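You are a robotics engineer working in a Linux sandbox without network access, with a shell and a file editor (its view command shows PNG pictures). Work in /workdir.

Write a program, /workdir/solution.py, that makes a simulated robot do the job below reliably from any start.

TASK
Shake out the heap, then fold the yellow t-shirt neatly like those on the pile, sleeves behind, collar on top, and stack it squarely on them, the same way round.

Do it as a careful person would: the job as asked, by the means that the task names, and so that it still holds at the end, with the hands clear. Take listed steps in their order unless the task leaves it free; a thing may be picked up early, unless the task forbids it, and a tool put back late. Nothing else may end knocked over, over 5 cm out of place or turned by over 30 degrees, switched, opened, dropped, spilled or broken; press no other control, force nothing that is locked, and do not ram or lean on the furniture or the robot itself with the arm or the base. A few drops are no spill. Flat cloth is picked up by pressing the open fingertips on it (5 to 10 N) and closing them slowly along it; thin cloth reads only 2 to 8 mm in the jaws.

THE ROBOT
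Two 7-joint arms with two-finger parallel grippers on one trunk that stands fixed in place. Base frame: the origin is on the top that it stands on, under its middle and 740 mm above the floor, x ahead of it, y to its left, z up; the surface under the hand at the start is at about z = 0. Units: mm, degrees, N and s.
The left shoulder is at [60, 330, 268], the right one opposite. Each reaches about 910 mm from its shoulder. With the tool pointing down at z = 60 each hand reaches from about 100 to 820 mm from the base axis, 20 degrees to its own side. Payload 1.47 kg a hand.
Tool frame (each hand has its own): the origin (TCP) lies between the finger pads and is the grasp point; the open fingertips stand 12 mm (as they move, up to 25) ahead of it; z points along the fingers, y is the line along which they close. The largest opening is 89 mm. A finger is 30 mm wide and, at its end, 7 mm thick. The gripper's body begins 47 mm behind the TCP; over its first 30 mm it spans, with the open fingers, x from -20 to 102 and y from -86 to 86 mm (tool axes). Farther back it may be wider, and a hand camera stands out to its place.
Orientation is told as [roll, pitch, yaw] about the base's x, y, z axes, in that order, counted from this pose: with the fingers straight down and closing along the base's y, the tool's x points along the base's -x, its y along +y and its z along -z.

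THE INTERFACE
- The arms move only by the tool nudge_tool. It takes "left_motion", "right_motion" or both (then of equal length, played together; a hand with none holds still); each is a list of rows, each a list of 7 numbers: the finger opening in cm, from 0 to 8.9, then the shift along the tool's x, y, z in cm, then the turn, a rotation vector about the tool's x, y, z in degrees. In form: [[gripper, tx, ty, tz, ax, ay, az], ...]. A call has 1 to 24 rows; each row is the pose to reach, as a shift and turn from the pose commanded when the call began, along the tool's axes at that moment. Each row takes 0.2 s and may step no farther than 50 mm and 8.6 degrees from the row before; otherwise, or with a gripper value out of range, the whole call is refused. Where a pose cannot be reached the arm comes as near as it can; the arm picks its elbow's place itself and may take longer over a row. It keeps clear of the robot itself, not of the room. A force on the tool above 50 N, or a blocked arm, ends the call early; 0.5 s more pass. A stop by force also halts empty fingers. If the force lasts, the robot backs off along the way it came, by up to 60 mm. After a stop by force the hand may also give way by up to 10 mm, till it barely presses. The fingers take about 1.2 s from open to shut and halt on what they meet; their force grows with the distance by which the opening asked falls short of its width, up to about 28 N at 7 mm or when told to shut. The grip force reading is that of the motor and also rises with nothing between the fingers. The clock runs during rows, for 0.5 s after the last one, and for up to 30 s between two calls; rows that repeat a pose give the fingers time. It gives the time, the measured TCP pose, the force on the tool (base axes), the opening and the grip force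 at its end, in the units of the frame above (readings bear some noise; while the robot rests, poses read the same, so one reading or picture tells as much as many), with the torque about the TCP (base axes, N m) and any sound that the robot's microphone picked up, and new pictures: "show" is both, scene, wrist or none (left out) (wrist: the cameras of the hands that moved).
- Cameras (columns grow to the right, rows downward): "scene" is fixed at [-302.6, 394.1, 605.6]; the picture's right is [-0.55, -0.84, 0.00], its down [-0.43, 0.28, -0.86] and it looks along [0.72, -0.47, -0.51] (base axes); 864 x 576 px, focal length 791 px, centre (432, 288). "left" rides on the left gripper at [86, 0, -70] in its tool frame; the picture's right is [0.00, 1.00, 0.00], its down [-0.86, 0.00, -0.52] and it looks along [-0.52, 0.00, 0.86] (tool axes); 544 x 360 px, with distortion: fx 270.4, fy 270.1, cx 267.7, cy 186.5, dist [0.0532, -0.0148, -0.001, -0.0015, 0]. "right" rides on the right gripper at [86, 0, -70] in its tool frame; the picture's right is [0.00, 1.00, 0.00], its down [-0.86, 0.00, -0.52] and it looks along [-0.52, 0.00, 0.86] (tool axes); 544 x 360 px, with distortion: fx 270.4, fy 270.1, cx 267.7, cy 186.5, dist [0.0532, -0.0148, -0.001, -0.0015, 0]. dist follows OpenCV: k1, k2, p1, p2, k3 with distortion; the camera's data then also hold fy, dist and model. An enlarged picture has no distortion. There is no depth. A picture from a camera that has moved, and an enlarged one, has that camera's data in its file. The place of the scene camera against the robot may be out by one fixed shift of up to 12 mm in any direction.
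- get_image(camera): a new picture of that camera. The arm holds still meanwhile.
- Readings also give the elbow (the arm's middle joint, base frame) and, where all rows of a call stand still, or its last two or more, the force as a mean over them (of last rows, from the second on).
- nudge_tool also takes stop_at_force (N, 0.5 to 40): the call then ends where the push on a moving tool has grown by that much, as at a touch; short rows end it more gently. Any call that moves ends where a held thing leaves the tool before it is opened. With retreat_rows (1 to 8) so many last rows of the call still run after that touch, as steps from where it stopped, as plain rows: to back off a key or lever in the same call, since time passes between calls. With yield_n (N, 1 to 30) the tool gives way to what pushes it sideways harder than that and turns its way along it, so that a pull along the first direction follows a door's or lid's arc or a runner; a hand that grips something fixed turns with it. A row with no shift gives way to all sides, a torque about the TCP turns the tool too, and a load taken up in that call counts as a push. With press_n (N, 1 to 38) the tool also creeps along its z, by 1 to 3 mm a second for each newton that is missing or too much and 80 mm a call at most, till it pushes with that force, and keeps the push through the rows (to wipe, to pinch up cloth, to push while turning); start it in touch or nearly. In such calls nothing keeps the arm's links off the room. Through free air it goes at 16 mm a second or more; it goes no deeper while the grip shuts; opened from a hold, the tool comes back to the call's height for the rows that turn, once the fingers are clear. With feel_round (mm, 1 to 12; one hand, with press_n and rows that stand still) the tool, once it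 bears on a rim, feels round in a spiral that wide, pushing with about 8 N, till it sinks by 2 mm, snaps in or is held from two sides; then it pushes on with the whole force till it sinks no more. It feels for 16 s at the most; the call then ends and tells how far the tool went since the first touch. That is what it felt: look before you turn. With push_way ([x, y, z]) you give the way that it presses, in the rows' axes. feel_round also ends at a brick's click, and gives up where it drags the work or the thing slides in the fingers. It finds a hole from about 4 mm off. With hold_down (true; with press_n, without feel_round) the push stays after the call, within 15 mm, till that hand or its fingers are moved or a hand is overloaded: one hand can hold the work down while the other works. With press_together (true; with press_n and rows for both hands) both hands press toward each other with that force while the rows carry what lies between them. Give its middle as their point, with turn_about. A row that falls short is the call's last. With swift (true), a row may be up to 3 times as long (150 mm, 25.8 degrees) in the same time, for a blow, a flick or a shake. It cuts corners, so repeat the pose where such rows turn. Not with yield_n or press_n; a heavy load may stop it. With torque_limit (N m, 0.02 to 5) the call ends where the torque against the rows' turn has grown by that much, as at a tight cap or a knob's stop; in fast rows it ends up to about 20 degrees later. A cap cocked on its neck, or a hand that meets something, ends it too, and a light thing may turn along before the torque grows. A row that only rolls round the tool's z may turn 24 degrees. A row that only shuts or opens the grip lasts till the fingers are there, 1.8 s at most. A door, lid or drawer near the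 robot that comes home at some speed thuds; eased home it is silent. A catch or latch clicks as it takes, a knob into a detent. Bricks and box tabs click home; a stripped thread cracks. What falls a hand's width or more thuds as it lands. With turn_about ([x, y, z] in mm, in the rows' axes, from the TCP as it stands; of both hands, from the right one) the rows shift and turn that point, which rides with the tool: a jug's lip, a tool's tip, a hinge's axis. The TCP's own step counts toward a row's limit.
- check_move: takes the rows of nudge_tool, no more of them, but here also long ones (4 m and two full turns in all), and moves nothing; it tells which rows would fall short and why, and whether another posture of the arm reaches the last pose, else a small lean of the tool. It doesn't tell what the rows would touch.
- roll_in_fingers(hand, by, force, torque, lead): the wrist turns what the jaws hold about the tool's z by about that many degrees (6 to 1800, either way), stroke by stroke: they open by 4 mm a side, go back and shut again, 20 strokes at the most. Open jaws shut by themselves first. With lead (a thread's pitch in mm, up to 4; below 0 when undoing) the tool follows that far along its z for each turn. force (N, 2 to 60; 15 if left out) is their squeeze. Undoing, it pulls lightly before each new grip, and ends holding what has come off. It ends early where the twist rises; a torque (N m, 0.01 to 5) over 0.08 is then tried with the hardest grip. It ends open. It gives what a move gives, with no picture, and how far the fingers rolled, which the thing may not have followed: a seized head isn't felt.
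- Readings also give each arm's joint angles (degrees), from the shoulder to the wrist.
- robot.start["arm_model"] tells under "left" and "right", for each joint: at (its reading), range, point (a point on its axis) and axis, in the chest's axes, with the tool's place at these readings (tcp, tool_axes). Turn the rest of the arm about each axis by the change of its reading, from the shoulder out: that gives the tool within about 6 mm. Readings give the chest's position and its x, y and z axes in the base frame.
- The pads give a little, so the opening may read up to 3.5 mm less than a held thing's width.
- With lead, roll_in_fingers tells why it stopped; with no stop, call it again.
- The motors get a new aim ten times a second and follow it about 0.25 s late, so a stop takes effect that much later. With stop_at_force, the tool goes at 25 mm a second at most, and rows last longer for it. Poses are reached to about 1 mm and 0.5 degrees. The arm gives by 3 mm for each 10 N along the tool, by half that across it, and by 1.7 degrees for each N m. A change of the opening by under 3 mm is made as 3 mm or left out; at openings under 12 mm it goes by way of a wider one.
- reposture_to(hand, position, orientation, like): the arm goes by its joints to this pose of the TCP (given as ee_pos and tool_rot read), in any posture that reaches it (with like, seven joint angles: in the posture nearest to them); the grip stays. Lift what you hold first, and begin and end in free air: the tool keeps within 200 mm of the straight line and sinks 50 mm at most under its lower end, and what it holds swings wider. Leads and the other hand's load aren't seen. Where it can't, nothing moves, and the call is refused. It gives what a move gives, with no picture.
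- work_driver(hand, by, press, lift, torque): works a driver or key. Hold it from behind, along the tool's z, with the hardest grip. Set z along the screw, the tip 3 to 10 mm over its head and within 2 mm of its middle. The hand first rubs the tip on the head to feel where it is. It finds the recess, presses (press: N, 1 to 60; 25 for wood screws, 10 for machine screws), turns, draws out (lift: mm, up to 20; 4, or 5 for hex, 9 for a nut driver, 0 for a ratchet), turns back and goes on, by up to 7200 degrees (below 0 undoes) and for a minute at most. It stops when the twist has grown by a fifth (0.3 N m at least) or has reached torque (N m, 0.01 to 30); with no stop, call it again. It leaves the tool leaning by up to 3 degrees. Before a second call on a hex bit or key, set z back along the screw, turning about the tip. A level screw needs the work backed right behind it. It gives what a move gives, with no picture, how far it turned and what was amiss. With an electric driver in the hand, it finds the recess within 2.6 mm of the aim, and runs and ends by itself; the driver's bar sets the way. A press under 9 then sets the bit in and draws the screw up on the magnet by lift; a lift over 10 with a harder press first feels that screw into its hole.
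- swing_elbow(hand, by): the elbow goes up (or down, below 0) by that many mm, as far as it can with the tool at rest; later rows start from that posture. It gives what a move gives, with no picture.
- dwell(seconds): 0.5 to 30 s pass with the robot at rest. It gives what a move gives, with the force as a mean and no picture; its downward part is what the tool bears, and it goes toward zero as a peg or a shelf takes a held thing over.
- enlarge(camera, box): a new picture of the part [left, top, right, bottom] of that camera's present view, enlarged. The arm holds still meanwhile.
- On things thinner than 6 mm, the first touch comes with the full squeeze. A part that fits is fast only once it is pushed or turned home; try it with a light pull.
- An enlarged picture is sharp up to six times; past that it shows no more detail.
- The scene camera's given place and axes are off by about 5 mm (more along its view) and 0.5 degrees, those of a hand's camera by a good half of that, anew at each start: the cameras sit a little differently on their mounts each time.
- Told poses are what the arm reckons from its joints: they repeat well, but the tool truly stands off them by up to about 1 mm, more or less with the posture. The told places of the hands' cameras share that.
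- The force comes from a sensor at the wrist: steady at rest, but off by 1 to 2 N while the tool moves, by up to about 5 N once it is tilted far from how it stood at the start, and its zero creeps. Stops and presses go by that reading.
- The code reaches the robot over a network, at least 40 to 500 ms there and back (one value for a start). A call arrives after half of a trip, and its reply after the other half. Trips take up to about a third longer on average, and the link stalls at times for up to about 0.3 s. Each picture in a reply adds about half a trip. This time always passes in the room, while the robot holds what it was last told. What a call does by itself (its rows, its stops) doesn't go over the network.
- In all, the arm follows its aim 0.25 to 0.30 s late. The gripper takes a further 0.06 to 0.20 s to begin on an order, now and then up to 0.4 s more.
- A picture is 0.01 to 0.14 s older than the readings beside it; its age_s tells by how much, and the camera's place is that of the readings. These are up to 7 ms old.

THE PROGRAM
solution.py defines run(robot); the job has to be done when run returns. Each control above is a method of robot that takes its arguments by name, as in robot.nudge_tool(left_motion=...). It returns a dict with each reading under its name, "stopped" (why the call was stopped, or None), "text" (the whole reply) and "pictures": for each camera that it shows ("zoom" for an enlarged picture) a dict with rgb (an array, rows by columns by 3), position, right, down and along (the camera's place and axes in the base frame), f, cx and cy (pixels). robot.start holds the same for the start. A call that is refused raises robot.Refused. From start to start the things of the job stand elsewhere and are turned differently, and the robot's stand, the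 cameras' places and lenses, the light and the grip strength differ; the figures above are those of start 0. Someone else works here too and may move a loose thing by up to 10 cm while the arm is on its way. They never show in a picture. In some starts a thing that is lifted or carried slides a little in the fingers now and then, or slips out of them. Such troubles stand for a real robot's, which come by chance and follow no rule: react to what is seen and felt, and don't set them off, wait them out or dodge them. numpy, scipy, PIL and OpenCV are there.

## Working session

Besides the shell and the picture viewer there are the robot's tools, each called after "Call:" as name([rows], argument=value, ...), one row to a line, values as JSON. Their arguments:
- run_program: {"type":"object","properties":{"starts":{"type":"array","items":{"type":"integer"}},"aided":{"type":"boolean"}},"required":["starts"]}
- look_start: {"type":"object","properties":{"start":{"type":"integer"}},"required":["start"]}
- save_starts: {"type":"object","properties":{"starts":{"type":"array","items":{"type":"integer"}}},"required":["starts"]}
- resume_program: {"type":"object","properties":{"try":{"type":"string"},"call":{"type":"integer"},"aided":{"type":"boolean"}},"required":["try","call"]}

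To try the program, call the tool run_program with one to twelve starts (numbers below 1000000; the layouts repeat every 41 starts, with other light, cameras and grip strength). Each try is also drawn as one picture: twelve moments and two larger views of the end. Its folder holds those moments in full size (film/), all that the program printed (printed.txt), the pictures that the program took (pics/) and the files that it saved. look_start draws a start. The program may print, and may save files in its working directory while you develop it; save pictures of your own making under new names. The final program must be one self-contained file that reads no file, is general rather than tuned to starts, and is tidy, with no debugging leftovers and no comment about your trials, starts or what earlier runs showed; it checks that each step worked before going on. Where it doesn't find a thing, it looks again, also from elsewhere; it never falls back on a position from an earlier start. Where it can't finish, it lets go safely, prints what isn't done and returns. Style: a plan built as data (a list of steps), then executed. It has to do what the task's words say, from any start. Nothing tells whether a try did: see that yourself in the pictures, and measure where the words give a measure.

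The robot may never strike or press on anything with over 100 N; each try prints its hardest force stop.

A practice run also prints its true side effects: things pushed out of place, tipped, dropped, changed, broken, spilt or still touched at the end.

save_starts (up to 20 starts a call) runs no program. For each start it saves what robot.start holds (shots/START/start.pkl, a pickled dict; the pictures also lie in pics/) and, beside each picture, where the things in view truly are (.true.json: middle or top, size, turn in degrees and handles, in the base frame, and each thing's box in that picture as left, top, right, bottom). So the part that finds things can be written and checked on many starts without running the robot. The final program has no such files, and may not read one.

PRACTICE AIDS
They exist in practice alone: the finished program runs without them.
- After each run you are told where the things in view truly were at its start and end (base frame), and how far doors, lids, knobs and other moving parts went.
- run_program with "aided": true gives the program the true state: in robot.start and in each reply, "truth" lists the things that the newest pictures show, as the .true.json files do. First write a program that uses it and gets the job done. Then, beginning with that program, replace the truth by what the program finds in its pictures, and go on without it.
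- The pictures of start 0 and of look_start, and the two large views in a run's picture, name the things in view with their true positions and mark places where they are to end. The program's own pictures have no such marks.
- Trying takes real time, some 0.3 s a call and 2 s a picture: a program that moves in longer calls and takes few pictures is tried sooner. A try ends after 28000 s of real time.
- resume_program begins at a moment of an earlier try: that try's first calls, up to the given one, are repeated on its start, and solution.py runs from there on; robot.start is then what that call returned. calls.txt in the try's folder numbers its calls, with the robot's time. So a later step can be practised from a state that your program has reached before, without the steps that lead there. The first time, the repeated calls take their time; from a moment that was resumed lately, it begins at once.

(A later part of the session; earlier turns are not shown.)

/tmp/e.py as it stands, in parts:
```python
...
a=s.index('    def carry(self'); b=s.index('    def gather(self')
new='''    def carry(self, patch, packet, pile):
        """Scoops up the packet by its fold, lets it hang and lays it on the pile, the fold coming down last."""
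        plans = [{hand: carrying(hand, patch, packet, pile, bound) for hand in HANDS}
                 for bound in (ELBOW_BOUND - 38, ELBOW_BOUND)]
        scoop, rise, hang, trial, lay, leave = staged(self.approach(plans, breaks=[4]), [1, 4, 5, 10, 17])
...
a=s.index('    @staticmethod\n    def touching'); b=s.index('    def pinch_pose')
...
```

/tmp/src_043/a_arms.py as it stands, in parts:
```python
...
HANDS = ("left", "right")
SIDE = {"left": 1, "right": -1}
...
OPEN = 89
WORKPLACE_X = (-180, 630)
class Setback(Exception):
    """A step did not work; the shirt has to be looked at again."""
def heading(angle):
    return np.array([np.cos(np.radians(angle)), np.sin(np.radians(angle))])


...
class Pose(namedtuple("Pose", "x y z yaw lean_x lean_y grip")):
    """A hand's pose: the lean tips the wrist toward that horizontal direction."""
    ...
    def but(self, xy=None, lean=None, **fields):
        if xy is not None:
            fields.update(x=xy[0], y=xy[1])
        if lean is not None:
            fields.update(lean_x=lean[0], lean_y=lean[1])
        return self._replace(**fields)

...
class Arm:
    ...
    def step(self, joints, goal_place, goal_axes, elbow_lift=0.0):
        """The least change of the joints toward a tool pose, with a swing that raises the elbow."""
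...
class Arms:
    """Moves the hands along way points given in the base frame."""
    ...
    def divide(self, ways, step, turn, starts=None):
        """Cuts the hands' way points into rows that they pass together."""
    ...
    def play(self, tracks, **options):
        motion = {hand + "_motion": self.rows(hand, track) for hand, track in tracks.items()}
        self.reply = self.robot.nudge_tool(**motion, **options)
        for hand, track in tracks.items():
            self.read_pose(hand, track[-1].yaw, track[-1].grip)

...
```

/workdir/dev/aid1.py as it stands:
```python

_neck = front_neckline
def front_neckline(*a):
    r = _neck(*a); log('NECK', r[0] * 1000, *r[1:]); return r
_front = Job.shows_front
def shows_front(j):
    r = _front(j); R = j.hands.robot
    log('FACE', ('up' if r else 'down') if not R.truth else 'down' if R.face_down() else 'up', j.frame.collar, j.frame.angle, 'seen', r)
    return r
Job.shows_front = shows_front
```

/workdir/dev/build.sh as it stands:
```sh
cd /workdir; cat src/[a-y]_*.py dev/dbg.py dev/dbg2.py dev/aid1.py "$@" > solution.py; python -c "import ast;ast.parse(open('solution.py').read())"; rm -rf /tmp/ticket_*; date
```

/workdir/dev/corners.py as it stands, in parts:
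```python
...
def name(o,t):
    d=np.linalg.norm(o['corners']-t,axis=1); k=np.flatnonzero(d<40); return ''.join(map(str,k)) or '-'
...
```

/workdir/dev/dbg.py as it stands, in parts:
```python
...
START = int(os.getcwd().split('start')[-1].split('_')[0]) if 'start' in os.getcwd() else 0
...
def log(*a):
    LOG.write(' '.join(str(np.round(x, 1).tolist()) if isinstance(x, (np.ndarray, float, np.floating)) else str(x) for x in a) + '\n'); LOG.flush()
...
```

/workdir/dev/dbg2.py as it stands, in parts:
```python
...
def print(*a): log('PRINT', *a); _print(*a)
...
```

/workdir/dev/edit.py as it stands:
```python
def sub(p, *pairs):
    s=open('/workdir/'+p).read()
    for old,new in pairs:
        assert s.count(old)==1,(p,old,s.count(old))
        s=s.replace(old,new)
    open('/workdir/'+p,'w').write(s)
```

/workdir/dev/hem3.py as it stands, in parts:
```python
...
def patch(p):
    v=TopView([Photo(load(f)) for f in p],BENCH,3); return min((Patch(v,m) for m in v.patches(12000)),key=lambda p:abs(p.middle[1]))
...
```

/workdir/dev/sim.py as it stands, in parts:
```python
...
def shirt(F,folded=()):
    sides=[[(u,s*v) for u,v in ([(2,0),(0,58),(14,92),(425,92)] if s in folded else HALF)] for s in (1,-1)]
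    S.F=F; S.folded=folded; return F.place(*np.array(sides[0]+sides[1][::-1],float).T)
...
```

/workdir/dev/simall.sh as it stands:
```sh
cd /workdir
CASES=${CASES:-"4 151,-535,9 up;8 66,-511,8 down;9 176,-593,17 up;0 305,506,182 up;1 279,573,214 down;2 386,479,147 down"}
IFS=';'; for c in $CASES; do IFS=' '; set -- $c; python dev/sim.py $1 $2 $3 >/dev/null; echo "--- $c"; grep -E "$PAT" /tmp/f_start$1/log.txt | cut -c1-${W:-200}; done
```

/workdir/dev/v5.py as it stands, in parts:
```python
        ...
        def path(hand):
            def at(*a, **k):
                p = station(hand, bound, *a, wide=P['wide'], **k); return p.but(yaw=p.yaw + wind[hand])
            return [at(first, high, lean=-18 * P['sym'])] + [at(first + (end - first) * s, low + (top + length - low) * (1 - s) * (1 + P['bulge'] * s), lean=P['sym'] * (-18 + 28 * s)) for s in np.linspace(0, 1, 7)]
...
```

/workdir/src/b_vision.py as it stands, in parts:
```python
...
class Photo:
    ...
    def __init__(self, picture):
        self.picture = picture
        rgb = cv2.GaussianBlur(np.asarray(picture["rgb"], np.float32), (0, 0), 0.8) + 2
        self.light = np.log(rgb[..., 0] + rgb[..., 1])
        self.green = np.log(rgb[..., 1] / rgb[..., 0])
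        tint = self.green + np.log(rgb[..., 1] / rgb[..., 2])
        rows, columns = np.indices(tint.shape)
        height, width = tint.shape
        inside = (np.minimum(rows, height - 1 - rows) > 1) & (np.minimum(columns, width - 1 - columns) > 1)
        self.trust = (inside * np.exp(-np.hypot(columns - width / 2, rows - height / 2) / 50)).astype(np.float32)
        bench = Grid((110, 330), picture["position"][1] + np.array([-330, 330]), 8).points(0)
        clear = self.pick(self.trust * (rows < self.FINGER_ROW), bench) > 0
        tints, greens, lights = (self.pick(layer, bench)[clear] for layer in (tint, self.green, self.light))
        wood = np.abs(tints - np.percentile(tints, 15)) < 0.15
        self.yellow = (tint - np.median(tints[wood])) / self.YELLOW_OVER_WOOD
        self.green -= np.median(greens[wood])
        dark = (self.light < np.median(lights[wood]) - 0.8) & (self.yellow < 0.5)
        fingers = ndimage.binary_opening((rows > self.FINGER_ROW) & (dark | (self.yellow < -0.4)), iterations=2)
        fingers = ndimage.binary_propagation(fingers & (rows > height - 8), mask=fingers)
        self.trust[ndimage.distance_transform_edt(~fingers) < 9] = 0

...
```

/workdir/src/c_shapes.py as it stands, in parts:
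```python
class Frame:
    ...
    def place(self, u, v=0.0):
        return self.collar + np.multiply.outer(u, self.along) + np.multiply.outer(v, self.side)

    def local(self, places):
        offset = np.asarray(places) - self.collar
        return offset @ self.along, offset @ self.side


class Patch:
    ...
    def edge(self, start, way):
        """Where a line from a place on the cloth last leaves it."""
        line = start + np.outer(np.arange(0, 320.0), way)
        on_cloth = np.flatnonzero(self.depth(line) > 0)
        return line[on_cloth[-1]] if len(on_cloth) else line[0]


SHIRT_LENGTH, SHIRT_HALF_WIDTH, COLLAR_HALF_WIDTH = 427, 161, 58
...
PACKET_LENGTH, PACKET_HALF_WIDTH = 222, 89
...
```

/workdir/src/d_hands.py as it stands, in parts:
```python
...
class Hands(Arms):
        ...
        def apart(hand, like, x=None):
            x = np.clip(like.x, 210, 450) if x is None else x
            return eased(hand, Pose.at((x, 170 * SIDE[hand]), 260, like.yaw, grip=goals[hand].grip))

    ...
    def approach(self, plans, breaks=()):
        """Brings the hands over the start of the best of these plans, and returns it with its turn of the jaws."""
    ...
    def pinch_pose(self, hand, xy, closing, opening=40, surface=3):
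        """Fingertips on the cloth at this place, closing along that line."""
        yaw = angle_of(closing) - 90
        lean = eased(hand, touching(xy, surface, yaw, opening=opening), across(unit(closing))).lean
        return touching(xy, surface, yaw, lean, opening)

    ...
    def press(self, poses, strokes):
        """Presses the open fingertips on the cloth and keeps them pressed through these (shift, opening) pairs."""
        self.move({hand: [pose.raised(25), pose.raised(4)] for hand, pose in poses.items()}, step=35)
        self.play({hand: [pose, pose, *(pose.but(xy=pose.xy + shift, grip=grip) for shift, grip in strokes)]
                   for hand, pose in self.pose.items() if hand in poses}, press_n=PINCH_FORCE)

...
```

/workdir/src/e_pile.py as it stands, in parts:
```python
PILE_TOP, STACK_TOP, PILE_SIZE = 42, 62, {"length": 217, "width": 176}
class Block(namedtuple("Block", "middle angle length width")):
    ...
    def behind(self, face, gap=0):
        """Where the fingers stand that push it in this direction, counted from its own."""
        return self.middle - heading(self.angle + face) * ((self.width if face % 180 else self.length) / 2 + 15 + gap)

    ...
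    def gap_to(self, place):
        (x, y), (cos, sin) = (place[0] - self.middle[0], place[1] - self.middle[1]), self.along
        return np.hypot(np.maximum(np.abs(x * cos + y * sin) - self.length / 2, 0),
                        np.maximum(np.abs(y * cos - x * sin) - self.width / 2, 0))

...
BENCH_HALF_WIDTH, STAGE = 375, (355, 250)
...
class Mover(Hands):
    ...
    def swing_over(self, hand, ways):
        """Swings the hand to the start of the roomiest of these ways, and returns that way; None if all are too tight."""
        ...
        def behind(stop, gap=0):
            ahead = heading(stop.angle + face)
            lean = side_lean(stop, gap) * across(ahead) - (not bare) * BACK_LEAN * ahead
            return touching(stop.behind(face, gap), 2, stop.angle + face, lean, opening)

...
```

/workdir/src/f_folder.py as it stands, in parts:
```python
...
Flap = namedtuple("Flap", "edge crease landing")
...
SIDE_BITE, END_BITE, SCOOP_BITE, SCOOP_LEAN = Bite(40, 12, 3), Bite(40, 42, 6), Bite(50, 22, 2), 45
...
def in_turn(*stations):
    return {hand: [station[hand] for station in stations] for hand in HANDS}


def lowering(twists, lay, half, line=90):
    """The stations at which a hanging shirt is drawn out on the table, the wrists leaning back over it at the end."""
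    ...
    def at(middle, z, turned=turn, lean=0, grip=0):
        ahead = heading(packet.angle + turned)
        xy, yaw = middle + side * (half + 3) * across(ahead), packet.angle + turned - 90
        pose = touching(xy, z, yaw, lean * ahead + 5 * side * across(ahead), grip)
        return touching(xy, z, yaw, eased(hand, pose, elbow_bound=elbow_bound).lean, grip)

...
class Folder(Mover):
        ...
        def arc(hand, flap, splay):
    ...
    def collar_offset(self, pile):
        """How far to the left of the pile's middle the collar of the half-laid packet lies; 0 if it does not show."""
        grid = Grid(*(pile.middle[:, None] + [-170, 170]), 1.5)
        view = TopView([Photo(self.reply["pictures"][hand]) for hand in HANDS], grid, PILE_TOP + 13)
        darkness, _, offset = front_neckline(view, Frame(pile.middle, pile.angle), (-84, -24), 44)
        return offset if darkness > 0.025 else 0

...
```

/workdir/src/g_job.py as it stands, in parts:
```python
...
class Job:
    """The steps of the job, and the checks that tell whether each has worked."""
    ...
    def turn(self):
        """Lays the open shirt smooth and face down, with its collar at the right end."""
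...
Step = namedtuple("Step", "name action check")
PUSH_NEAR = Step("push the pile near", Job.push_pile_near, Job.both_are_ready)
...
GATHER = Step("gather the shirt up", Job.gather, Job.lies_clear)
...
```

```bash
cd /workdir && cp -r src old/src_047 && awk 'length>120{print FILENAME":"FNR": "$0}' src/*.py; cat src/[a-y]_*.py > /tmp/all.py; python - <<'E'
import ast,collections,re
src=open('/tmp/all.py').read(); t=ast.parse(src)
words=collections.Counter(re.findall(r'[A-Za-z_]\w*',src))
for n in ast.walk(t):
    if isinstance(n,(ast.FunctionDef,ast.ClassDef)) and words[n.name]<2: print('unused def',n.name)
    if isinstance(n,ast.FunctionDef):
        loads={x.id for x in ast.walk(n) if isinstance(x,ast.Name) and isinstance(x.ctx,ast.Load)}
        stores={x.id for x in ast.walk(n) if isinstance(x,ast.Name) and isinstance(x.ctx,ast.Store)}|{a.arg for a in n.args.args}
        u=stores-loads-{'_','self','cls'}
        if u: print(n.name,u)
for n in t.body:
    if isinstance(n,ast.Assign):
        for x in ast.walk(n.targets[0]):
            if isinstance(x,ast.Name) and words[x.id]<2: print('unused const',x.id)
attrs=collections.Counter((x.attr,type(x.ctx).__name__) for x in ast.walk(t) if isinstance(x,ast.Attribute))
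print([a for (a,c) in attrs if c=='Store' and (a,'Load') not in attrs])
E
```

```text
src/a_arms.py:275:                 self.play(self.divide({hand: track[-1:] for hand, track in piece.items()}, step, turn), show=shown, **options)
src/c_shapes.py:71:     folded_side = [((0, COLLAR_HALF_WIDTH), (8, 75), 2), ((45, PACKET_HALF_WIDTH), (SHIRT_LENGTH - 30, PACKET_HALF_WIDTH), 14)]
src/d_hands.py:84:         yield {hand: [apart(hand, now[hand]), apart(hand, now[hand], 345), apart(hand, goal, 345), apart(hand, goal), goal]
src/e_pile.py:24:         return self.place((self.length / 2 + margin) * np.array([1, 1, -1, -1]), (self.width / 2 + margin) * np.array([1, -1, -1, 1]))
src/e_pile.py:53:         sides = [[side * frame.local(patch.edge(frame.place(u), side * frame.side))[1] for u in stations] for side in (1, -1)]
src/e_pile.py:75:     return max(pile.gap_to(patch.rim.T).max() / 23, abs(u + 52) / 22, abs(v) / 21, 2 - darkness / 0.03, wrinkles / 0.085)
src/e_pile.py:142:                       10 * (path.behind(face, 165)[0] - WORKPLACE_X[1]), x - max(block.middle[0], goal.middle[0] + 22, STAGE[0] + 30),
src/e_pile.py:153:         fit = optimize.differential_evolution(cost, limits * len(faces), args=(faces,), popsize=20, maxiter=120, tol=0.02,
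src/e_pile.py:172:         """Swings the hand to the start of the roomiest of these ways, and returns that way; None if all are too tight."""
src/e_pile.py:196:         if not self.swing_over(hand, [[Pose.at(place + 44 * heading(yaw), 400, yaw, 28 * heading(yaw), OPEN)] for yaw in yaws]):
src/e_pile.py:220:         """Slides the block toward the goal with the open fingertips; returns where it should be, None if no push helps."""
src/f_folder.py:56:     rise = [at(fold - back * out, z, 0, lean) for back, z, lean in ((20, 45, SCOOP_LEAN), (40, 155, 30), (30, high + 30, 18))]
src/f_folder.py:66:     return {hand: [pose.but(xy=pivot + turn(*(pose.xy - pivot)), lean=turn(*pose.lean), yaw=pose.yaw + angle) for pose in way]
src/f_folder.py:81:         """Lifts the shirt by two spots till it hangs freely between the hands; returns their turn against their line."""
src/f_folder.py:96:         options = [in_turn(*lowering(twists, lay._replace(start=lay.start + cut * run), half)) for cut in range(0, 200, 30)]
src/f_folder.py:117:         """Hangs the shirt by its hem, which lies in that direction along x, and lays it flat with the hem there again."""
src/f_folder.py:148:         ends = [{hand: self.pinch_pose(hand, spots[hand] + shift, heading(SIDE[hand] * line), opening) for hand in HANDS}
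src/f_folder.py:150:         ways = self.approach([{hand: [pose.but(xy=pose.xy - shift), pose] for hand, pose in poses.items()} for poses in ends])
src/f_folder.py:151:         self.press({hand: way[0] for hand, way in ways.items()}, [(share * shift, opening) for share in np.linspace(0, 1, 7)])
src/f_folder.py:173:         ways = self.approach([{hand: arc(hand, flap, sign * splay * apart) for hand, flap, sign in zip(hands, flaps, (1, -1))}
src/f_folder.py:185:         outside = {hand: pose.but(xy=pose.xy + (SCOOP_BITE.inset + 12) * packet.along) for hand, [pose] in scoop.items()}
src/g_job.py:160:         flaps = [Flap(self.shirt.edge(frame.place(u), outward), frame.place(u, side * (PACKET_HALF_WIDTH + bend)), landing)
src/g_job.py:253:     Step("fold one side in", partial(Job.fold_side, side=1, sleeve_landing=16), partial(Job.lies_flat, folded_sides=(1,))),
[]
```

```bash
cd /workdir && cat > /tmp/e.py <<'E'
from edit import sub
sub('src/a_arms.py',
('''                self.play(self.divide({hand: track[-1:] for hand, track in piece.items()}, step, turn), show=shown, **options)
''','''                rest = self.divide({hand: track[-1:] for hand, track in piece.items()}, step, turn)
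                self.play(rest, show=shown, **options)
'''))
sub('src/b_vision.py',
('''        tints, greens, lights =''','''        if not clear.any():
            raise Setback("the table top is not in the picture")
        tints, greens, lights ='''))
sub('src/c_shapes.py',
('''    folded_side = [((0, COLLAR_HALF_WIDTH), (8, 75), 2), ((45, PACKET_HALF_WIDTH), (SHIRT_LENGTH - 30, PACKET_HALF_WIDTH), 14)]
''','''    folded_side = [((0, COLLAR_HALF_WIDTH), (8, 75), 2),
                   ((45, PACKET_HALF_WIDTH), (SHIRT_LENGTH - 30, PACKET_HALF_WIDTH), 14)]
'''))
sub('src/d_hands.py',
('''        yield {hand: [apart(hand, now[hand]), apart(hand, now[hand], 345), apart(hand, goal, 345), apart(hand, goal), goal]
               for hand, goal in goals.items()}
''','''        yield {hand: [apart(hand, now[hand]), apart(hand, now[hand], 345),
                      apart(hand, goal, 345), apart(hand, goal), goal] for hand, goal in goals.items()}
'''))
sub('src/e_pile.py',
('''        return self.place((self.length / 2 + margin) * np.array([1, 1, -1, -1]), (self.width / 2 + margin) * np.array([1, -1, -1, 1]))
''','''        return self.place((self.length / 2 + margin) * np.array([1, 1, -1, -1]),
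                          (self.width / 2 + margin) * np.array([1, -1, -1, 1]))
'''),
('''        sides = [[side * frame.local(patch.edge(frame.place(u), side * frame.side))[1] for u in stations] for side in (1, -1)]
''','''        sides = [[side * frame.local(patch.edge(frame.place(u), side * frame.side))[1] for u in stations]
                 for side in (1, -1)]
'''),
('''    return max(pile.gap_to(patch.rim.T).max() / 23, abs(u + 52) / 22, abs(v) / 21, 2 - darkness / 0.03, wrinkles / 0.085)
''','''    overhang = pile.gap_to(patch.rim.T).max()
    return max(overhang / 23, abs(u + 53) / 23, abs(v) / 21, 2 - darkness / 0.03, wrinkles / 0.085)
'''),
('''                      10 * (path.behind(face, 165)[0] - WORKPLACE_X[1]), x - max(block.middle[0], goal.middle[0] + 22, STAGE[0] + 30),
''','''                      10 * (path.behind(face, 165)[0] - WORKPLACE_X[1]),
                      x - max(block.middle[0], goal.middle[0] + 22, STAGE[0] + 30),
'''),
('''args=(faces,), popsize=20, maxiter=120, tol=0.02,
                                              seed=0,''','''args=(faces,), popsize=20, maxiter=120,
                                              tol=0.02, seed=0,'''),
('''Swings the hand to the start of the roomiest of these ways, and returns that way; None if all are too tight.''',
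 '''Swings the hand to the start of the roomiest of these ways and returns it; None if all are too tight.'''),
('''        if not self.swing_over(hand, [[Pose.at(place + 44 * heading(yaw), 400, yaw, 28 * heading(yaw), OPEN)] for yaw in yaws]):
''','''        poses = [Pose.at(place + 44 * heading(yaw), 400, yaw, 28 * heading(yaw), OPEN) for yaw in yaws]
        if not self.swing_over(hand, [[pose] for pose in poses]):
'''),
('''Slides the block toward the goal with the open fingertips; returns where it should be, None if no push helps.''',
 '''Slides the block toward the goal with open fingertips; returns where it should be, None if no push helps.'''))
sub('src/f_folder.py',
('''    rise = [at(fold - back * out, z, 0, lean) for back, z, lean in ((20, 45, SCOOP_LEAN), (40, 155, 30), (30, high + 30, 18))]
''','''    rise = [at(fold - back * out, z, 0, lean)
            for back, z, lean in ((20, 45, SCOOP_LEAN), (40, 155, 30), (30, high + 30, 18))]
'''),
('''    return {hand: [pose.but(xy=pivot + turn(*(pose.xy - pivot)), lean=turn(*pose.lean), yaw=pose.yaw + angle) for pose in way]
            for hand, way in ways.items()}
''','''    return {hand: [pose.but(xy=pivot + turn(*(pose.xy - pivot)), lean=turn(*pose.lean), yaw=pose.yaw + angle)
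                   for pose in way] for hand, way in ways.items()}
'''),
('''Lifts the shirt by two spots till it hangs freely between the hands; returns their turn against their line.''',
 '''Lifts the shirt by two spots till it hangs between the hands; returns their turn against their line.'''),
('''        options = [in_turn(*lowering(twists, lay._replace(start=lay.start + cut * run), half)) for cut in range(0, 200, 30)]
''','''        options = [in_turn(*lowering(twists, lay._replace(start=lay.start + cut * run), half))
                   for cut in range(0, 200, 30)]
'''),
('''Hangs the shirt by its hem, which lies in that direction along x, and lays it flat with the hem there again.''',
 '''Hangs the shirt by its hem, which lies in that direction along x, and lays it flat the same way round.'''),
('''        ends = [{hand: self.pinch_pose(hand, spots[hand] + shift, heading(SIDE[hand] * line), opening) for hand in HANDS}
                for line in (90, 45, 135, 0)]
        ways = self.approach([{hand: [pose.but(xy=pose.xy - shift), pose] for hand, pose in poses.items()} for poses in ends])
        self.press({hand: way[0] for hand, way in ways.items()}, [(share * shift, opening) for share in np.linspace(0, 1, 7)])
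''','''        ends = [{hand: self.pinch_pose(hand, spots[hand] + shift, heading(SIDE[hand] * line), opening)
                 for hand in HANDS} for line in (90, 45, 135, 0)]
        ways = self.approach([{hand: [pose.but(xy=pose.xy - shift), pose] for hand, pose in poses.items()}
                              for poses in ends])
        strokes = [(share * shift, opening) for share in np.linspace(0, 1, 7)]
        self.press({hand: way[0] for hand, way in ways.items()}, strokes)
'''),
('''        ways = self.approach([{hand: arc(hand, flap, sign * splay * apart) for hand, flap, sign in zip(hands, flaps, (1, -1))}
                              for hands in orders for splay in (0, 12)])
''','''        plans = [{hand: arc(hand, flap, sign * splay * apart) for hand, flap, sign in zip(hands, flaps, (1, -1))}
                 for hands in orders for splay in (0, 12)]
        ways = self.approach(plans)
'''),
('''        outside = {hand: pose.but(xy=pose.xy + (SCOOP_BITE.inset + 12) * packet.along) for hand, [pose] in scoop.items()}
''','''        run_up = (SCOOP_BITE.inset + 12) * packet.along
        outside = {hand: pose.but(xy=pose.xy + run_up) for hand, [pose] in scoop.items()}
'''),
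('''grid, PILE_TOP + 13)''','''grid, STACK_TOP)'''),
('''darkness > 0.025''','''darkness > 0.018'''))
sub('src/g_job.py',
('''        flaps = [Flap(self.shirt.edge(frame.place(u), outward), frame.place(u, side * (PACKET_HALF_WIDTH + bend)), landing)
                 for u, bend, landing in ((sleeve, 11, sleeve_landing), (SHIRT_LENGTH - 28, 3, 14))]
''','''        flaps = [Flap(self.shirt.edge(frame.place(u), outward), frame.place(u, side * (PACKET_HALF_WIDTH + bend)), z)
                 for u, bend, z in ((sleeve, 11, sleeve_landing), (SHIRT_LENGTH - 28, 3, 14))]
'''),
('''    Step("fold one side in", partial(Job.fold_side, side=1, sleeve_landing=16), partial(Job.lies_flat, folded_sides=(1,))),
''','''    Step("fold one side in", partial(Job.fold_side, side=1, sleeve_landing=16),
         partial(Job.lies_flat, folded_sides=(1,))),
'''))
E
PYTHONPATH=dev python /tmp/e.py; awk 'length>120{print FILENAME":"FNR": "$0}' src/*.py; for r in runs/043_*; do echo "## $r $(grep -m1 FAULT $r/log.txt)"; grep -E "^=====|PRINT" $r/log.txt | sed -e 's/===== //' | awk '{printf "%s", ($1=="PRINT") ? "!" : " "$1 substr($2,1,0) ($1=="fold"||$1=="push" ? "-" $4:"")}'; echo; tail -3 $r/log.txt | grep -oE "\[[0-9]+s t=[0-9.]+\]" | tail -1; done
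```

```text
## runs/043_start82 FAULT ('shake out', 2, 0.5, ['left'])
 find shake! shake! shake! shake spread turn fold-in fold-side fold-half push-near stack push-back
## runs/043_start83 FAULT ('spread', 3, 0.4, ['right'])
 find shake spread! shake! shake spread turn fold-in fold-side fold-half push-near stack push-back
## runs/043_start84 FAULT ('fold the other', 1, 0.6, ['right'])
 find shake spread turn fold-in fold-side! shake! shake! shake spread! shake spread turn fold-in fold-side fold-half push-near stack push-back
## runs/043_start85 FAULT ('fold it in half', 1, 0.5, ['left'])
 find shake spread turn fold-in fold-side fold-half! shake! shake! shake spread turn fold-in fold-side fold-half push-near stack push-back
## runs/043_start86 FAULT ('shake out', 1, 0.9, ['left', 'right'])
 find shake! shake! shake! gather shake! shake! gather shake! shake! gather shake! shake!!!!!!!!!!
## runs/043_start87 FAULT ('stack', 4, 0.2, ['left', 'right'])
 find shake spread turn fold-in fold-side fold-half push-near stack! gather push-back shake! shake! gather shake! shake! shake spread! spread! shake spread turn fold-in fold-side fold-half push-near stack push-back
## runs/043_start88 FAULT offset
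 find shake spread turn fold-in fold-side fold-half push-near stack! gather push-back shake! shake! shake! shake spread! spread! shake spread turn fold-in fold-side fold-half push-near stack push-back
## runs/043_start90 FAULT ('fold one', 1, 0.5, ['left'])
 find shake spread turn fold-in! spread! spread! shake! shake! shake spread! spread turn fold-in fold-side fold-half push-near stack push-back
## runs/043_start91 FAULT ('fold it in half', 1, 0.5, ['right'])
 find shake spread turn fold-in fold-side fold-half! shake spread turn fold-in fold-side fold-half push-near stack push-back
## runs/043_start92 FAULT ('stack', 2, 0.9, ['left'])
 find shake spread turn fold-in fold-side fold-half push-near stack! gather push-back shake! shake! shake! shake! shake spread turn fold-in fold-side fold-half push-near stack push-back
## runs/043_start93 FAULT ('turn', 1, 0.5, ['left'])
 find shake spread turn! shake! shake! shake spread turn fold-in fold-side fold-half push-near stack push-back
## runs/043_start98 FAULT offset
 find shake spread turn fold-in fold-side fold-half push-near stack! gather push-back shake! shake! shake! shake! shake! shake! gather shake! shake!!!!!!!!!
```

```bash
cd /workdir && cat > dev/faults2.py <<'E'


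MOST_SETBACKS = 99
MODE = {205: 'stack', 206: 'stack', 209: 'stack', 214: 'stack', 207: 'packet', 208: 'packet', 213: 'packet', 215: 'packet'}.get(START, 'slips')
RND = np.random.RandomState(START); NOW = {'fault': None, 'n': 0, 'stacks': 0}
_att2 = attempt
def attempt(job, step):
    if time.time() - T0 > 4100: raise SystemExit('time')
    NOW.update(n=0, fault=None); hands = [['left'], ['right'], ['left'], ['right'], ['left', 'right']][RND.randint(5)]
    if MODE == 'slips':
        if step.name.startswith('fold') and RND.rand() < (1 if 'half' in step.name else 0.4): NOW['fault'] = (1, RND.uniform(.3, .7), hands)
        elif step.name.split()[0] in ('shake', 'spread', 'turn') and RND.rand() < 0.12: NOW['fault'] = (RND.randint(1, 4), RND.uniform(.3, .9), hands)
    if MODE == 'stack' and step.name.startswith('stack'):
        NOW['stacks'] += 1
        if NOW['stacks'] == 1 and START in (205, 209): NOW['fault'] = (6 if START == 205 else 3, 0.3, ['left'])
        if NOW['stacks'] == 1 and START in (206, 214):
            job.flaw_allowed = 0.1; ok = _att2(job, step); log('FAULT rejected'); NOW['reset'] = True; return ok
    if NOW.pop('reset', 0): job.flaw_allowed = 1.0
    if MODE == 'packet' and step is PUSH_NEAR:
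        log('FAULT gather'); _att2(job, GATHER); return False
    return _att2(job, step)
_move = Arms.move
def move(s, ways, step=45, turn=7.5, **k):
    if NOW['fault'] and len(ways) == 2 and all(p.grip == 0 for w in ways.values() for p in w):
        NOW['n'] += 1; F = NOW['fault']
        if NOW['n'] == F[0]:
            NOW['fault'] = None; tracks = s.divide(ways, step, turn); n = max(1, int(len(tracks['left']) * F[1]))
            _move(s, {h: t[:n] for h, t in tracks.items()}, step + 1, turn + 1, **k); log('FAULT', F)
            s.play({h: [s.pose[h].but(grip=40)] * 4 for h in F[2]}); s.play({h: [s.pose[h].but(grip=0)] for h in F[2]})
            raise Setback('injected slip')
    _move(s, ways, step, turn, **k)
Arms.move = move
E
sed -e 's/> 4100/> 25/' dev/faults2.py > dev/faults2t.py; cp -r shots/0 /tmp/s0 2>/dev/null; ls shots | tr '\n' ' '; CASES="4 151,-535,9 up;0 305,506,182 up" X=faults2t PAT='why|PRINT|FAILED|Error|END|LEFT|Trace|FAULT' bash dev/simall.sh 2>&1 | tail -30; rm dev/faults2t.py; bash dev/build.sh dev/faults2.py
```

```text
0 1 10 11 12 13 14 15 16 17 18 19 2 20 21 22 23 24 25 26 27 28 29 3 30 4 5 6 7 8 9 CHECK spread the shirt FAILED
LEFT False ['spread the shirt', 'turn it face down', 'fold one side in'] 8
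FAULT (1, 0.5149492917796042, ['left'])
PRINT fold it in half: injected slip
CHECK fold it in half FAILED
LEFT False ['fold it in half', 'push the pile near', 'stack the shirt'] 4
FAULT (1, 0.4658647759962094, ['left'])
PRINT fold it in half: injected slip
CHECK fold it in half FAILED
LEFT True ['shake out the heap', 'spread the shirt', 'turn it face down'] 9
FAULT (1, 0.4438031602295144, ['left', 'right'])
PRINT fold it in half: injected slip
CHECK fold it in half FAILED
LEFT True ['shake out the heap', 'spread the shirt', 'turn it face down'] 9
FAULT (1, 0.5280787081671519, ['right'])
PRINT fold the other side in: injected slip
CHECK fold the other side in FAILED
LEFT False ['fold the other side in', 'fold it in half', 'push the pile near'] 5
FAULT (1, 0.5540235494414255, ['left', 'right'])
PRINT fold it in half: injected slip
CHECK fold it in half FAILED
LEFT False ['fold it in half', 'push the pile near', 'stack the shirt'] 4
FAULT (1, 0.4013166410159128, ['left', 'right'])
PRINT fold it in half: injected slip
CHECK fold it in half FAILED
LEFT True ['shake out the heap', 'spread the shirt', 'turn it face down'] 9
FAULT (1, 0.6905837860053583, ['left', 'right'])
PRINT fold the other side in: injected slip
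CHECK fold the other side in FAILED
LEFT False ['fold the other side in', 'fold it in half', 'push the pile near'] 5
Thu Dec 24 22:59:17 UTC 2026
```

Call:
run_program(starts=[205,206,207,208,209,210,211,221,213,214,215,216], aided=true)

```text
start 205: the program crashed; ended at 776 s after 314 calls; force stops 0; side effects: tee pile was pushed out of place; picture: runs/048_start205/film.png
truly, at the start (base frame, mm): yellow t-shirt middle [227.0, 42.0, 32.0], its own corners (two of the hem, then the upper outer ends) [[223.0, 121.0, 1.0], [232.0, 49.0, 1.0], [129.0, -7.0, 1.0], [304.0, 97.0, 1.0]], the middle of its top edge [205.0, -42.0, 5.0], 20% lying open; folded yellow t-shirt middle [305.0, 506.0, 31.0], turned -88.0 degrees; folded yellow t-shirt middle [315.0, 511.0, 10.0], turned -91.0 degrees
truly, at the end (base frame, mm): yellow t-shirt middle [339.0, 250.0, 56.0], its own corners (two of the hem, then the upper outer ends) [[401.0, 320.0, 47.0], [404.0, 208.0, 49.0], [388.0, 244.0, 60.0], [380.0, 258.0, 53.0]], the middle of its top edge [467.0, 246.0, 42.0], 32% lying open
stack the shirt: injected slip
spread the shirt: it has not come out right
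spread the shirt: it has not come out right
time

start 206: the program crashed; ended at 696 s after 321 calls; force stops 0; side effects: none; picture: runs/048_start206/film.png
truly, at the start (base frame, mm): yellow t-shirt middle [209.0, 48.0, 32.0], its own corners (two of the hem, then the upper outer ends) [[213.0, -31.0, 1.0], [204.0, 41.0, 1.0], [307.0, 98.0, 1.0], [132.0, -7.0, 1.0]], the middle of its top edge [231.0, 132.0, 5.0], 21% lying open; folded yellow t-shirt middle [318.0, 484.0, 31.0], turned -64.0 degrees
truly, at the end (base frame, mm): yellow t-shirt middle [233.0, 10.0, 14.0], its own corners (two of the hem, then the upper outer ends) [[212.0, 43.0, 59.0], [187.0, -47.0, 45.0], [187.0, 1.0, 5.0], [196.0, 41.0, 6.0]], the middle of its top edge [115.0, 13.0, 2.0], 29% lying open
stack the shirt: it has not come out right
shake out the heap: it has not come out right
spread the shirt: it has not come out right
time

start 207: the program crashed; ended at 651 s after 286 calls; force stops 0; side effects: none; picture: runs/048_start207/film.png
truly, at the start (base frame, mm): yellow t-shirt middle [209.0, 48.0, 32.0], its own corners (two of the hem, then the upper outer ends) [[213.0, -31.0, 1.0], [204.0, 41.0, 1.0], [307.0, 98.0, 1.0], [132.0, -7.0, 1.0]], the middle of its top edge [231.0, 132.0, 5.0], 21% lying open; folded yellow t-shirt middle [351.0, 521.0, 31.0], turned -123.0 degrees
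truly, at the end (base frame, mm): yellow t-shirt middle [293.0, 1.0, 21.0], its own corners (two of the hem, then the upper outer ends) [[179.0, 28.0, 4.0], [215.0, 1.0, 1.0], [221.0, 35.0, 5.0], [387.0, 31.0, 1.0]], the middle of its top edge [344.0, -46.0, 7.0], 26% lying open
spread the shirt: it has not come out right
spread the shirt: it has not come out right
time

start 208: the program crashed; ended at 721 s after 292 calls; force stops 0; side effects: none; picture: runs/048_start208/film.png
truly, at the start (base frame, mm): yellow t-shirt middle [227.0, 42.0, 32.0], its own corners (two of the hem, then the upper outer ends) [[223.0, 121.0, 1.0], [232.0, 49.0, 1.0], [129.0, -7.0, 1.0], [304.0, 97.0, 1.0]], the middle of its top edge [205.0, -42.0, 5.0], 20% lying open; folded yellow t-shirt middle [349.0, 562.0, 31.0], turned -105.0 degrees; folded yellow t-shirt middle [359.0, 562.0, 10.0], turned -107.0 degrees
truly, at the end (base frame, mm): yellow t-shirt middle [353.0, -1.0, 5.0], its own corners (two of the hem, then the upper outer ends) [[143.0, 151.0, 3.0], [160.0, -156.0, 2.0], [444.0, -233.0, 13.0], [448.0, 250.0, 11.0]], the middle of its top edge [361.0, 4.0, 6.0], 71% lying open
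shake out the heap: it has not come out right
shake out the heap: out of reach
shake out the heap: it has not come out right
time

start 209: the program crashed; ended at 684 s after 281 calls; force stops 0; side effects: none; picture: runs/048_start209/film.png
truly, at the start (base frame, mm): yellow t-shirt middle [223.0, 8.0, 32.0], its own corners (two of the hem, then the upper outer ends) [[227.0, -71.0, 1.0], [218.0, 1.0, 1.0], [321.0, 57.0, 1.0], [146.0, -47.0, 1.0]], the middle of its top edge [245.0, 92.0, 5.0], 20% lying open
truly, at the end (base frame, mm): yellow t-shirt middle [300.0, 23.0, 5.0], its own corners (two of the hem, then the upper outer ends) [[82.0, -32.0, 24.0], [74.0, 153.0, 9.0], [415.0, 233.0, 8.0], [378.0, -36.0, 11.0]], the middle of its top edge [500.0, -7.0, 4.0], 76% lying open
stack the shirt: injected slip
shake out the heap: the right hand did not reach its place
shake out the heap: it has not come out right
shake out the heap: it has not come out right
shake out the heap: it has not come out right
time

start 210: the program crashed; ended at 673 s after 293 calls; force stops 0; side effects: none; picture: runs/048_start210/film.png
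truly, at the start (base frame, mm): yellow t-shirt middle [209.0, 48.0, 32.0], its own corners (two of the hem, then the upper outer ends) [[213.0, -31.0, 1.0], [204.0, 41.0, 1.0], [307.0, 97.0, 1.0], [132.0, -7.0, 1.0]], the middle of its top edge [231.0, 132.0, 5.0], 21% lying open; folded yellow t-shirt middle [358.0, 573.0, 31.0], turned -56.0 degrees; folded yellow t-shirt middle [363.0, 578.0, 10.0], turned -59.0 degrees
truly, at the end (base frame, mm): yellow t-shirt middle [306.0, -33.0, 6.0], its own corners (two of the hem, then the upper outer ends) [[524.0, 12.0, 22.0], [531.0, -155.0, 4.0], [228.0, -178.0, 1.0], [221.0, 31.0, 32.0]], the middle of its top edge [106.0, -8.0, 2.0], 72% lying open
fold the other side in: injected slip
spread the shirt: it has not come out right
shake out the heap: it has not come out right
spread the shirt: out of reach
spread the shirt: out of reach
shake out the heap: it has not come out right
shake out the heap: it has not come out right
time

start 211: the program crashed; ended at 734 s after 313 calls; force stops 0; side effects: none; picture: runs/048_start211/film.png
truly, at the start (base frame, mm): yellow t-shirt middle [227.0, 42.0, 32.0], its own corners (two of the hem, then the upper outer ends) [[223.0, 121.0, 1.0], [232.0, 49.0, 1.0], [129.0, -7.0, 1.0], [304.0, 97.0, 1.0]], the middle of its top edge [205.0, -42.0, 5.0], 20% lying open; folded yellow t-shirt middle [288.0, 511.0, 31.0], turned -63.0 degrees; folded yellow t-shirt middle [295.0, 516.0, 10.0], turned -66.0 degrees
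truly, at the end (base frame, mm): yellow t-shirt middle [297.0, -5.0, 4.0], its own corners (two of the hem, then the upper outer ends) [[521.0, 159.0, 2.0], [524.0, -162.0, 4.0], [208.0, -182.0, 2.0], [207.0, 160.0, 1.0]], the middle of its top edge [96.0, -8.0, 2.0], 94% lying open
shake out the heap: injected slip
fold one side in: injected slip
fold it in half: injected slip
stack the shirt: it has not come out right
shake out the heap: injected slip
shake out the heap: it has not come out right
shake out the heap: it has not come out right
time

start 221: the program crashed; ended at 668 s after 288 calls; force stops 0; side effects: none; picture: runs/048_start221/film.png
truly, at the start (base frame, mm): yellow t-shirt middle [241.0, 2.0, 32.0], its own corners (two of the hem, then the upper outer ends) [[237.0, 81.0, 1.0], [246.0, 9.0, 1.0], [143.0, -47.0, 1.0], [318.0, 57.0, 1.0]], the middle of its top edge [219.0, -82.0, 5.0], 21% lying open
truly, at the end (base frame, mm): yellow t-shirt middle [287.0, 18.0, 27.0], its own corners (two of the hem, then the upper outer ends) [[339.0, 2.0, 2.0], [323.0, 92.0, 2.0], [323.0, 114.0, 4.0], [362.0, -6.0, 1.0]], the middle of its top edge [254.0, 41.0, 33.0], 21% lying open
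fold the other side in: injected slip
shake out the heap: it has not come out right
shake out the heap: injected slip
shake out the heap: it has not come out right
shake out the heap: injected slip
shake out the heap: it has not come out right
shake out the heap: injected slip
shake out the heap: it has not come out right
fold one side in: injected slip
fold the other side in: injected slip
shake out the heap: out of reach
shake out the heap: out of reach
time

start 213: the program crashed; ended at 642 s after 266 calls; force stops 0; side effects: none; picture: runs/048_start213/film.png
truly, at the start (base frame, mm): yellow t-shirt middle [241.0, 2.0, 32.0], its own corners (two of the hem, then the upper outer ends) [[237.0, 81.0, 1.0], [246.0, 9.0, 1.0], [143.0, -47.0, 1.0], [318.0, 57.0, 1.0]], the middle of its top edge [219.0, -82.0, 5.0], 21% lying open
truly, at the end (base frame, mm): yellow t-shirt middle [303.0, 31.0, 6.0], its own corners (two of the hem, then the upper outer ends) [[81.0, -22.0, 17.0], [79.0, 157.0, 4.0], [372.0, 165.0, 1.0], [381.0, -20.0, 20.0]], the middle of its top edge [502.0, 10.0, 2.0], 71% lying open
shake out the heap: it has not come out right
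shake out the heap: it has not come out right
shake out the heap: it has not come out right
shake out the heap: it has not come out right
turn it face down: out of reach
time

start 214: the program crashed; ended at 706 s after 292 calls; force stops 0; side effects: none; picture: runs/048_start214/film.png
truly, at the start (base frame, mm): yellow t-shirt middle [241.0, 2.0, 32.0], its own corners (two of the hem, then the upper outer ends) [[237.0, 81.0, 1.0], [246.0, 9.0, 1.0], [143.0, -47.0, 1.0], [318.0, 57.0, 1.0]], the middle of its top edge [219.0, -82.0, 5.0], 21% lying open
truly, at the end (base frame, mm): yellow t-shirt middle [351.0, -18.0, 7.0], its own corners (two of the hem, then the upper outer ends) [[128.0, 117.0, 2.0], [175.0, -193.0, 2.0], [428.0, -118.0, 8.0], [456.0, 136.0, 11.0]], the middle of its top edge [365.0, 2.0, 7.0], 67% lying open
stack the shirt: it has not come out right
gather the shirt up: it has not come out right
gather the shirt up: it has not come out right
shake out the heap: it has not come out right
shake out the heap: it has not come out right
shake out the heap: it has not come out right
shake out the heap: it has not come out right
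time

start 215: the program crashed; ended at 666 s after 263 calls; force stops 0; side effects: none; picture: runs/048_start215/film.png
truly, at the start (base frame, mm): yellow t-shirt middle [241.0, 2.0, 32.0], its own corners (two of the hem, then the upper outer ends) [[237.0, 81.0, 1.0], [246.0, 9.0, 1.0], [143.0, -47.0, 1.0], [318.0, 57.0, 1.0]], the middle of its top edge [219.0, -82.0, 5.0], 21% lying open
truly, at the end (base frame, mm): yellow t-shirt middle [365.0, -61.0, 9.0], its own corners (two of the hem, then the upper outer ends) [[169.0, -139.0, 15.0], [157.0, 40.0, 5.0], [455.0, 163.0, 16.0], [406.0, -73.0, 19.0]], the middle of its top edge [385.0, -64.0, 6.0], 54% lying open
turn it face down: it has not come out right
shake out the heap: it has not come out right
shake out the heap: it has not come out right
shake out the heap: it has not come out right
time

start 216: the program crashed; ended at 697 s after 300 calls; force stops 0; side effects: none; picture: runs/048_start216/film.png
truly, at the start (base frame, mm): yellow t-shirt middle [241.0, -48.0, 32.0], its own corners (two of the hem, then the upper outer ends) [[237.0, 31.0, 1.0], [246.0, -41.0, 1.0], [143.0, -97.0, 1.0], [318.0, 7.0, 1.0]], the middle of its top edge [219.0, -132.0, 5.0], 21% lying open
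truly, at the end (base frame, mm): yellow t-shirt middle [296.0, -27.0, 9.0], its own corners (two of the hem, then the upper outer ends) [[83.0, -46.0, 17.0], [67.0, 40.0, 26.0], [363.0, -18.0, 21.0], [368.0, -95.0, 23.0]], the middle of its top edge [503.0, 2.0, 2.0], 53% lying open
fold one side in: injected slip
fold it in half: injected slip
shake out the heap: injected slip
fold the other side in: injected slip
fold it in half: injected slip
fold one side in: injected slip
time
```

```bash
cd /workdir; cat > dev/seqs.sh <<'E'
for r in "$@"; do echo "## $r"; grep -E "^=====|PRINT|^FAULT" $r/log.txt | sed -e 's/===== //' | awk '{ if ($1=="PRINT") printf "%s", (/come out right/ ? "!" : /injected/ ? "" : /out of reach/ ? "!R" : "!S"); else if ($1=="FAULT") printf "*"; else printf " %s", $1 ($1=="fold"||$1=="push" ? "-" $4:"")}'; echo; done
E
bash dev/seqs.sh runs/048_*; grep -hE "STOP|HARDEST|SOUND" runs/048_*/log.txt | cut -c1-150 | sort | uniq -c | sort -rn | head; grep -B12 "^STACK" runs/048_start211/log.txt | grep -E "NECK|STACK|PEEK|piles|truth"; grep -E "PEEK" runs/048_*/log.txt
```

```text
## runs/048_start205
 find shake spread turn fold-in fold-side fold-half push-near stack* push-back shake spread! spread! shake spread turn fold-in fold-side fold-half push-near stack
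## runs/048_start206
 find shake spread turn fold-in fold-side fold-half push-near stack!* gather push-back shake! shake spread! shake spread turn fold-in fold-side fold-half
## runs/048_start207
 find shake spread turn fold-in fold-side fold-half* gather shake spread! spread! shake spread turn fold-in fold-side fold-half* gather
## runs/048_start208
 find shake spread turn fold-in fold-side fold-half* gather shake spread turn fold-in fold-side fold-half* gather shake! shake!R shake! shake
## runs/048_start209
 find shake spread turn fold-in fold-side fold-half push-near stack* gather push-back shake!S shake! shake! shake! shake spread turn fold-in
## runs/048_start210
 find shake spread turn fold-in fold-side* shake spread! shake! shake spread!R spread!R shake! shake! shake spread turn fold-in
## runs/048_start211
 find shake* shake spread turn fold-in* fold-side fold-half* push-near stack! gather push-back shake* shake! shake! shake spread turn
## runs/048_start213
 find shake spread turn fold-in fold-side fold-half* gather shake! shake! shake! shake! shake spread turn!R turn fold-in
## runs/048_start214
 find shake spread turn fold-in fold-side fold-half push-near stack!* gather! gather! push-back shake! shake! shake! shake! shake
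## runs/048_start215
 find shake spread turn! spread turn fold-in fold-side fold-half* gather shake! shake spread turn fold-in fold-side fold-half* gather shake! shake!
## runs/048_start216
 find shake spread turn fold-in* fold-in fold-side fold-half* shake* shake spread turn fold-in fold-side* fold-half* shake spread turn fold-in* fold-side
## runs/048_start221
 find shake spread turn fold-in fold-side* shake! shake* shake! shake* shake! shake* shake! shake spread turn fold-in* fold-side* shake!R shake!R gather
      1 #58 [1009s t=138.8] nudge {'stop_at_force': 2} STOP stopped in row 5 (left hand): the force on the tool changed by as much as was asked; the commanded
      1 #56 [996s t=139.9] nudge {'stop_at_force': 2} STOP stopped in row 8 (left hand): the force on the tool changed by as much as was asked; the commanded 
      1 #55 [977s t=141.2] nudge {'stop_at_force': 2} STOP stopped in row 6 (left hand): the force on the tool changed by as much as was asked; the commanded 
      1 #55 [1119s t=141.1] nudge {'stop_at_force': 2} STOP stopped in row 6 (right hand): the force on the tool changed by as much as was asked; the commande
      1 #55 [1077s t=138.7] nudge {'stop_at_force': 2} STOP stopped in row 5 (right hand): the force on the tool changed by as much as was asked; the commande
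      1 #55 [1038s t=133.8] nudge {'stop_at_force': 2} STOP stopped in row 5 (right hand): the force on the tool changed by as much as was asked; the commande
      1 #55 [1003s t=125.7] nudge {'stop_at_force': 2} STOP stopped in row 6 (left hand): the force on the tool changed by as much as was asked; the commanded
      1 #54 [1061s t=139.2] nudge {'stop_at_force': 2} STOP stopped in row 5 (left hand): the force on the tool changed by as much as was asked; the commanded
      1 #53 [950s t=127.8] nudge {'press_n': 8} STOP stopped in row 10 (right hand): the held thing left the tool; the commanded pose is now the measured one 
      1 #53 [1044s t=141.2] nudge {'stop_at_force': 2} STOP stopped in row 6 (left hand): the force on the tool changed by as much as was asked; the commanded
NECK 6.8 -42 -36
PEEK 0 [-124.1, 65.8]
NECK 32.4 -82 50
    piles [([352.0, 250.0, 31.0], -177.0), ([363.0, 253.0, 10.0], -180.0)]
    truth [[213.0, 266.0, 33.0], [398.0, 215.0, 46.0], [391.0, 217.0, 62.0], [375.0, 311.0, 47.0]] box [[254.0, 152.0, 64.0], [472.0, 137.0, 10.0], [482.0, 321.0, 41.0], [249.0, 333.0, 73.0]] neck [478.0, 199.0, 16.0] open 0.3 top 79.0
STACK [352.2, 244.5] 179.5 261.0 183.1 over 238.1
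runs/048_start205/log.txt:PEEK 12 [-123.9, 5.9]
runs/048_start205/log.txt:PEEK 14 [-123.8, 12.1]
runs/048_start206/log.txt:PEEK -24 [-117.2, -29.8]
runs/048_start211/log.txt:PEEK 0 [-124.1, 65.8]
runs/048_start214/log.txt:PEEK 4 [-122.6, 6.0]
```

```bash
cd /workdir && SKIP=2 RES=2.6 python dev/walk.py 8 runs/048_start208 runs/048_start209 runs/048_start210 runs/048_start221 runs/048_start214
```

```text
(no output)
```

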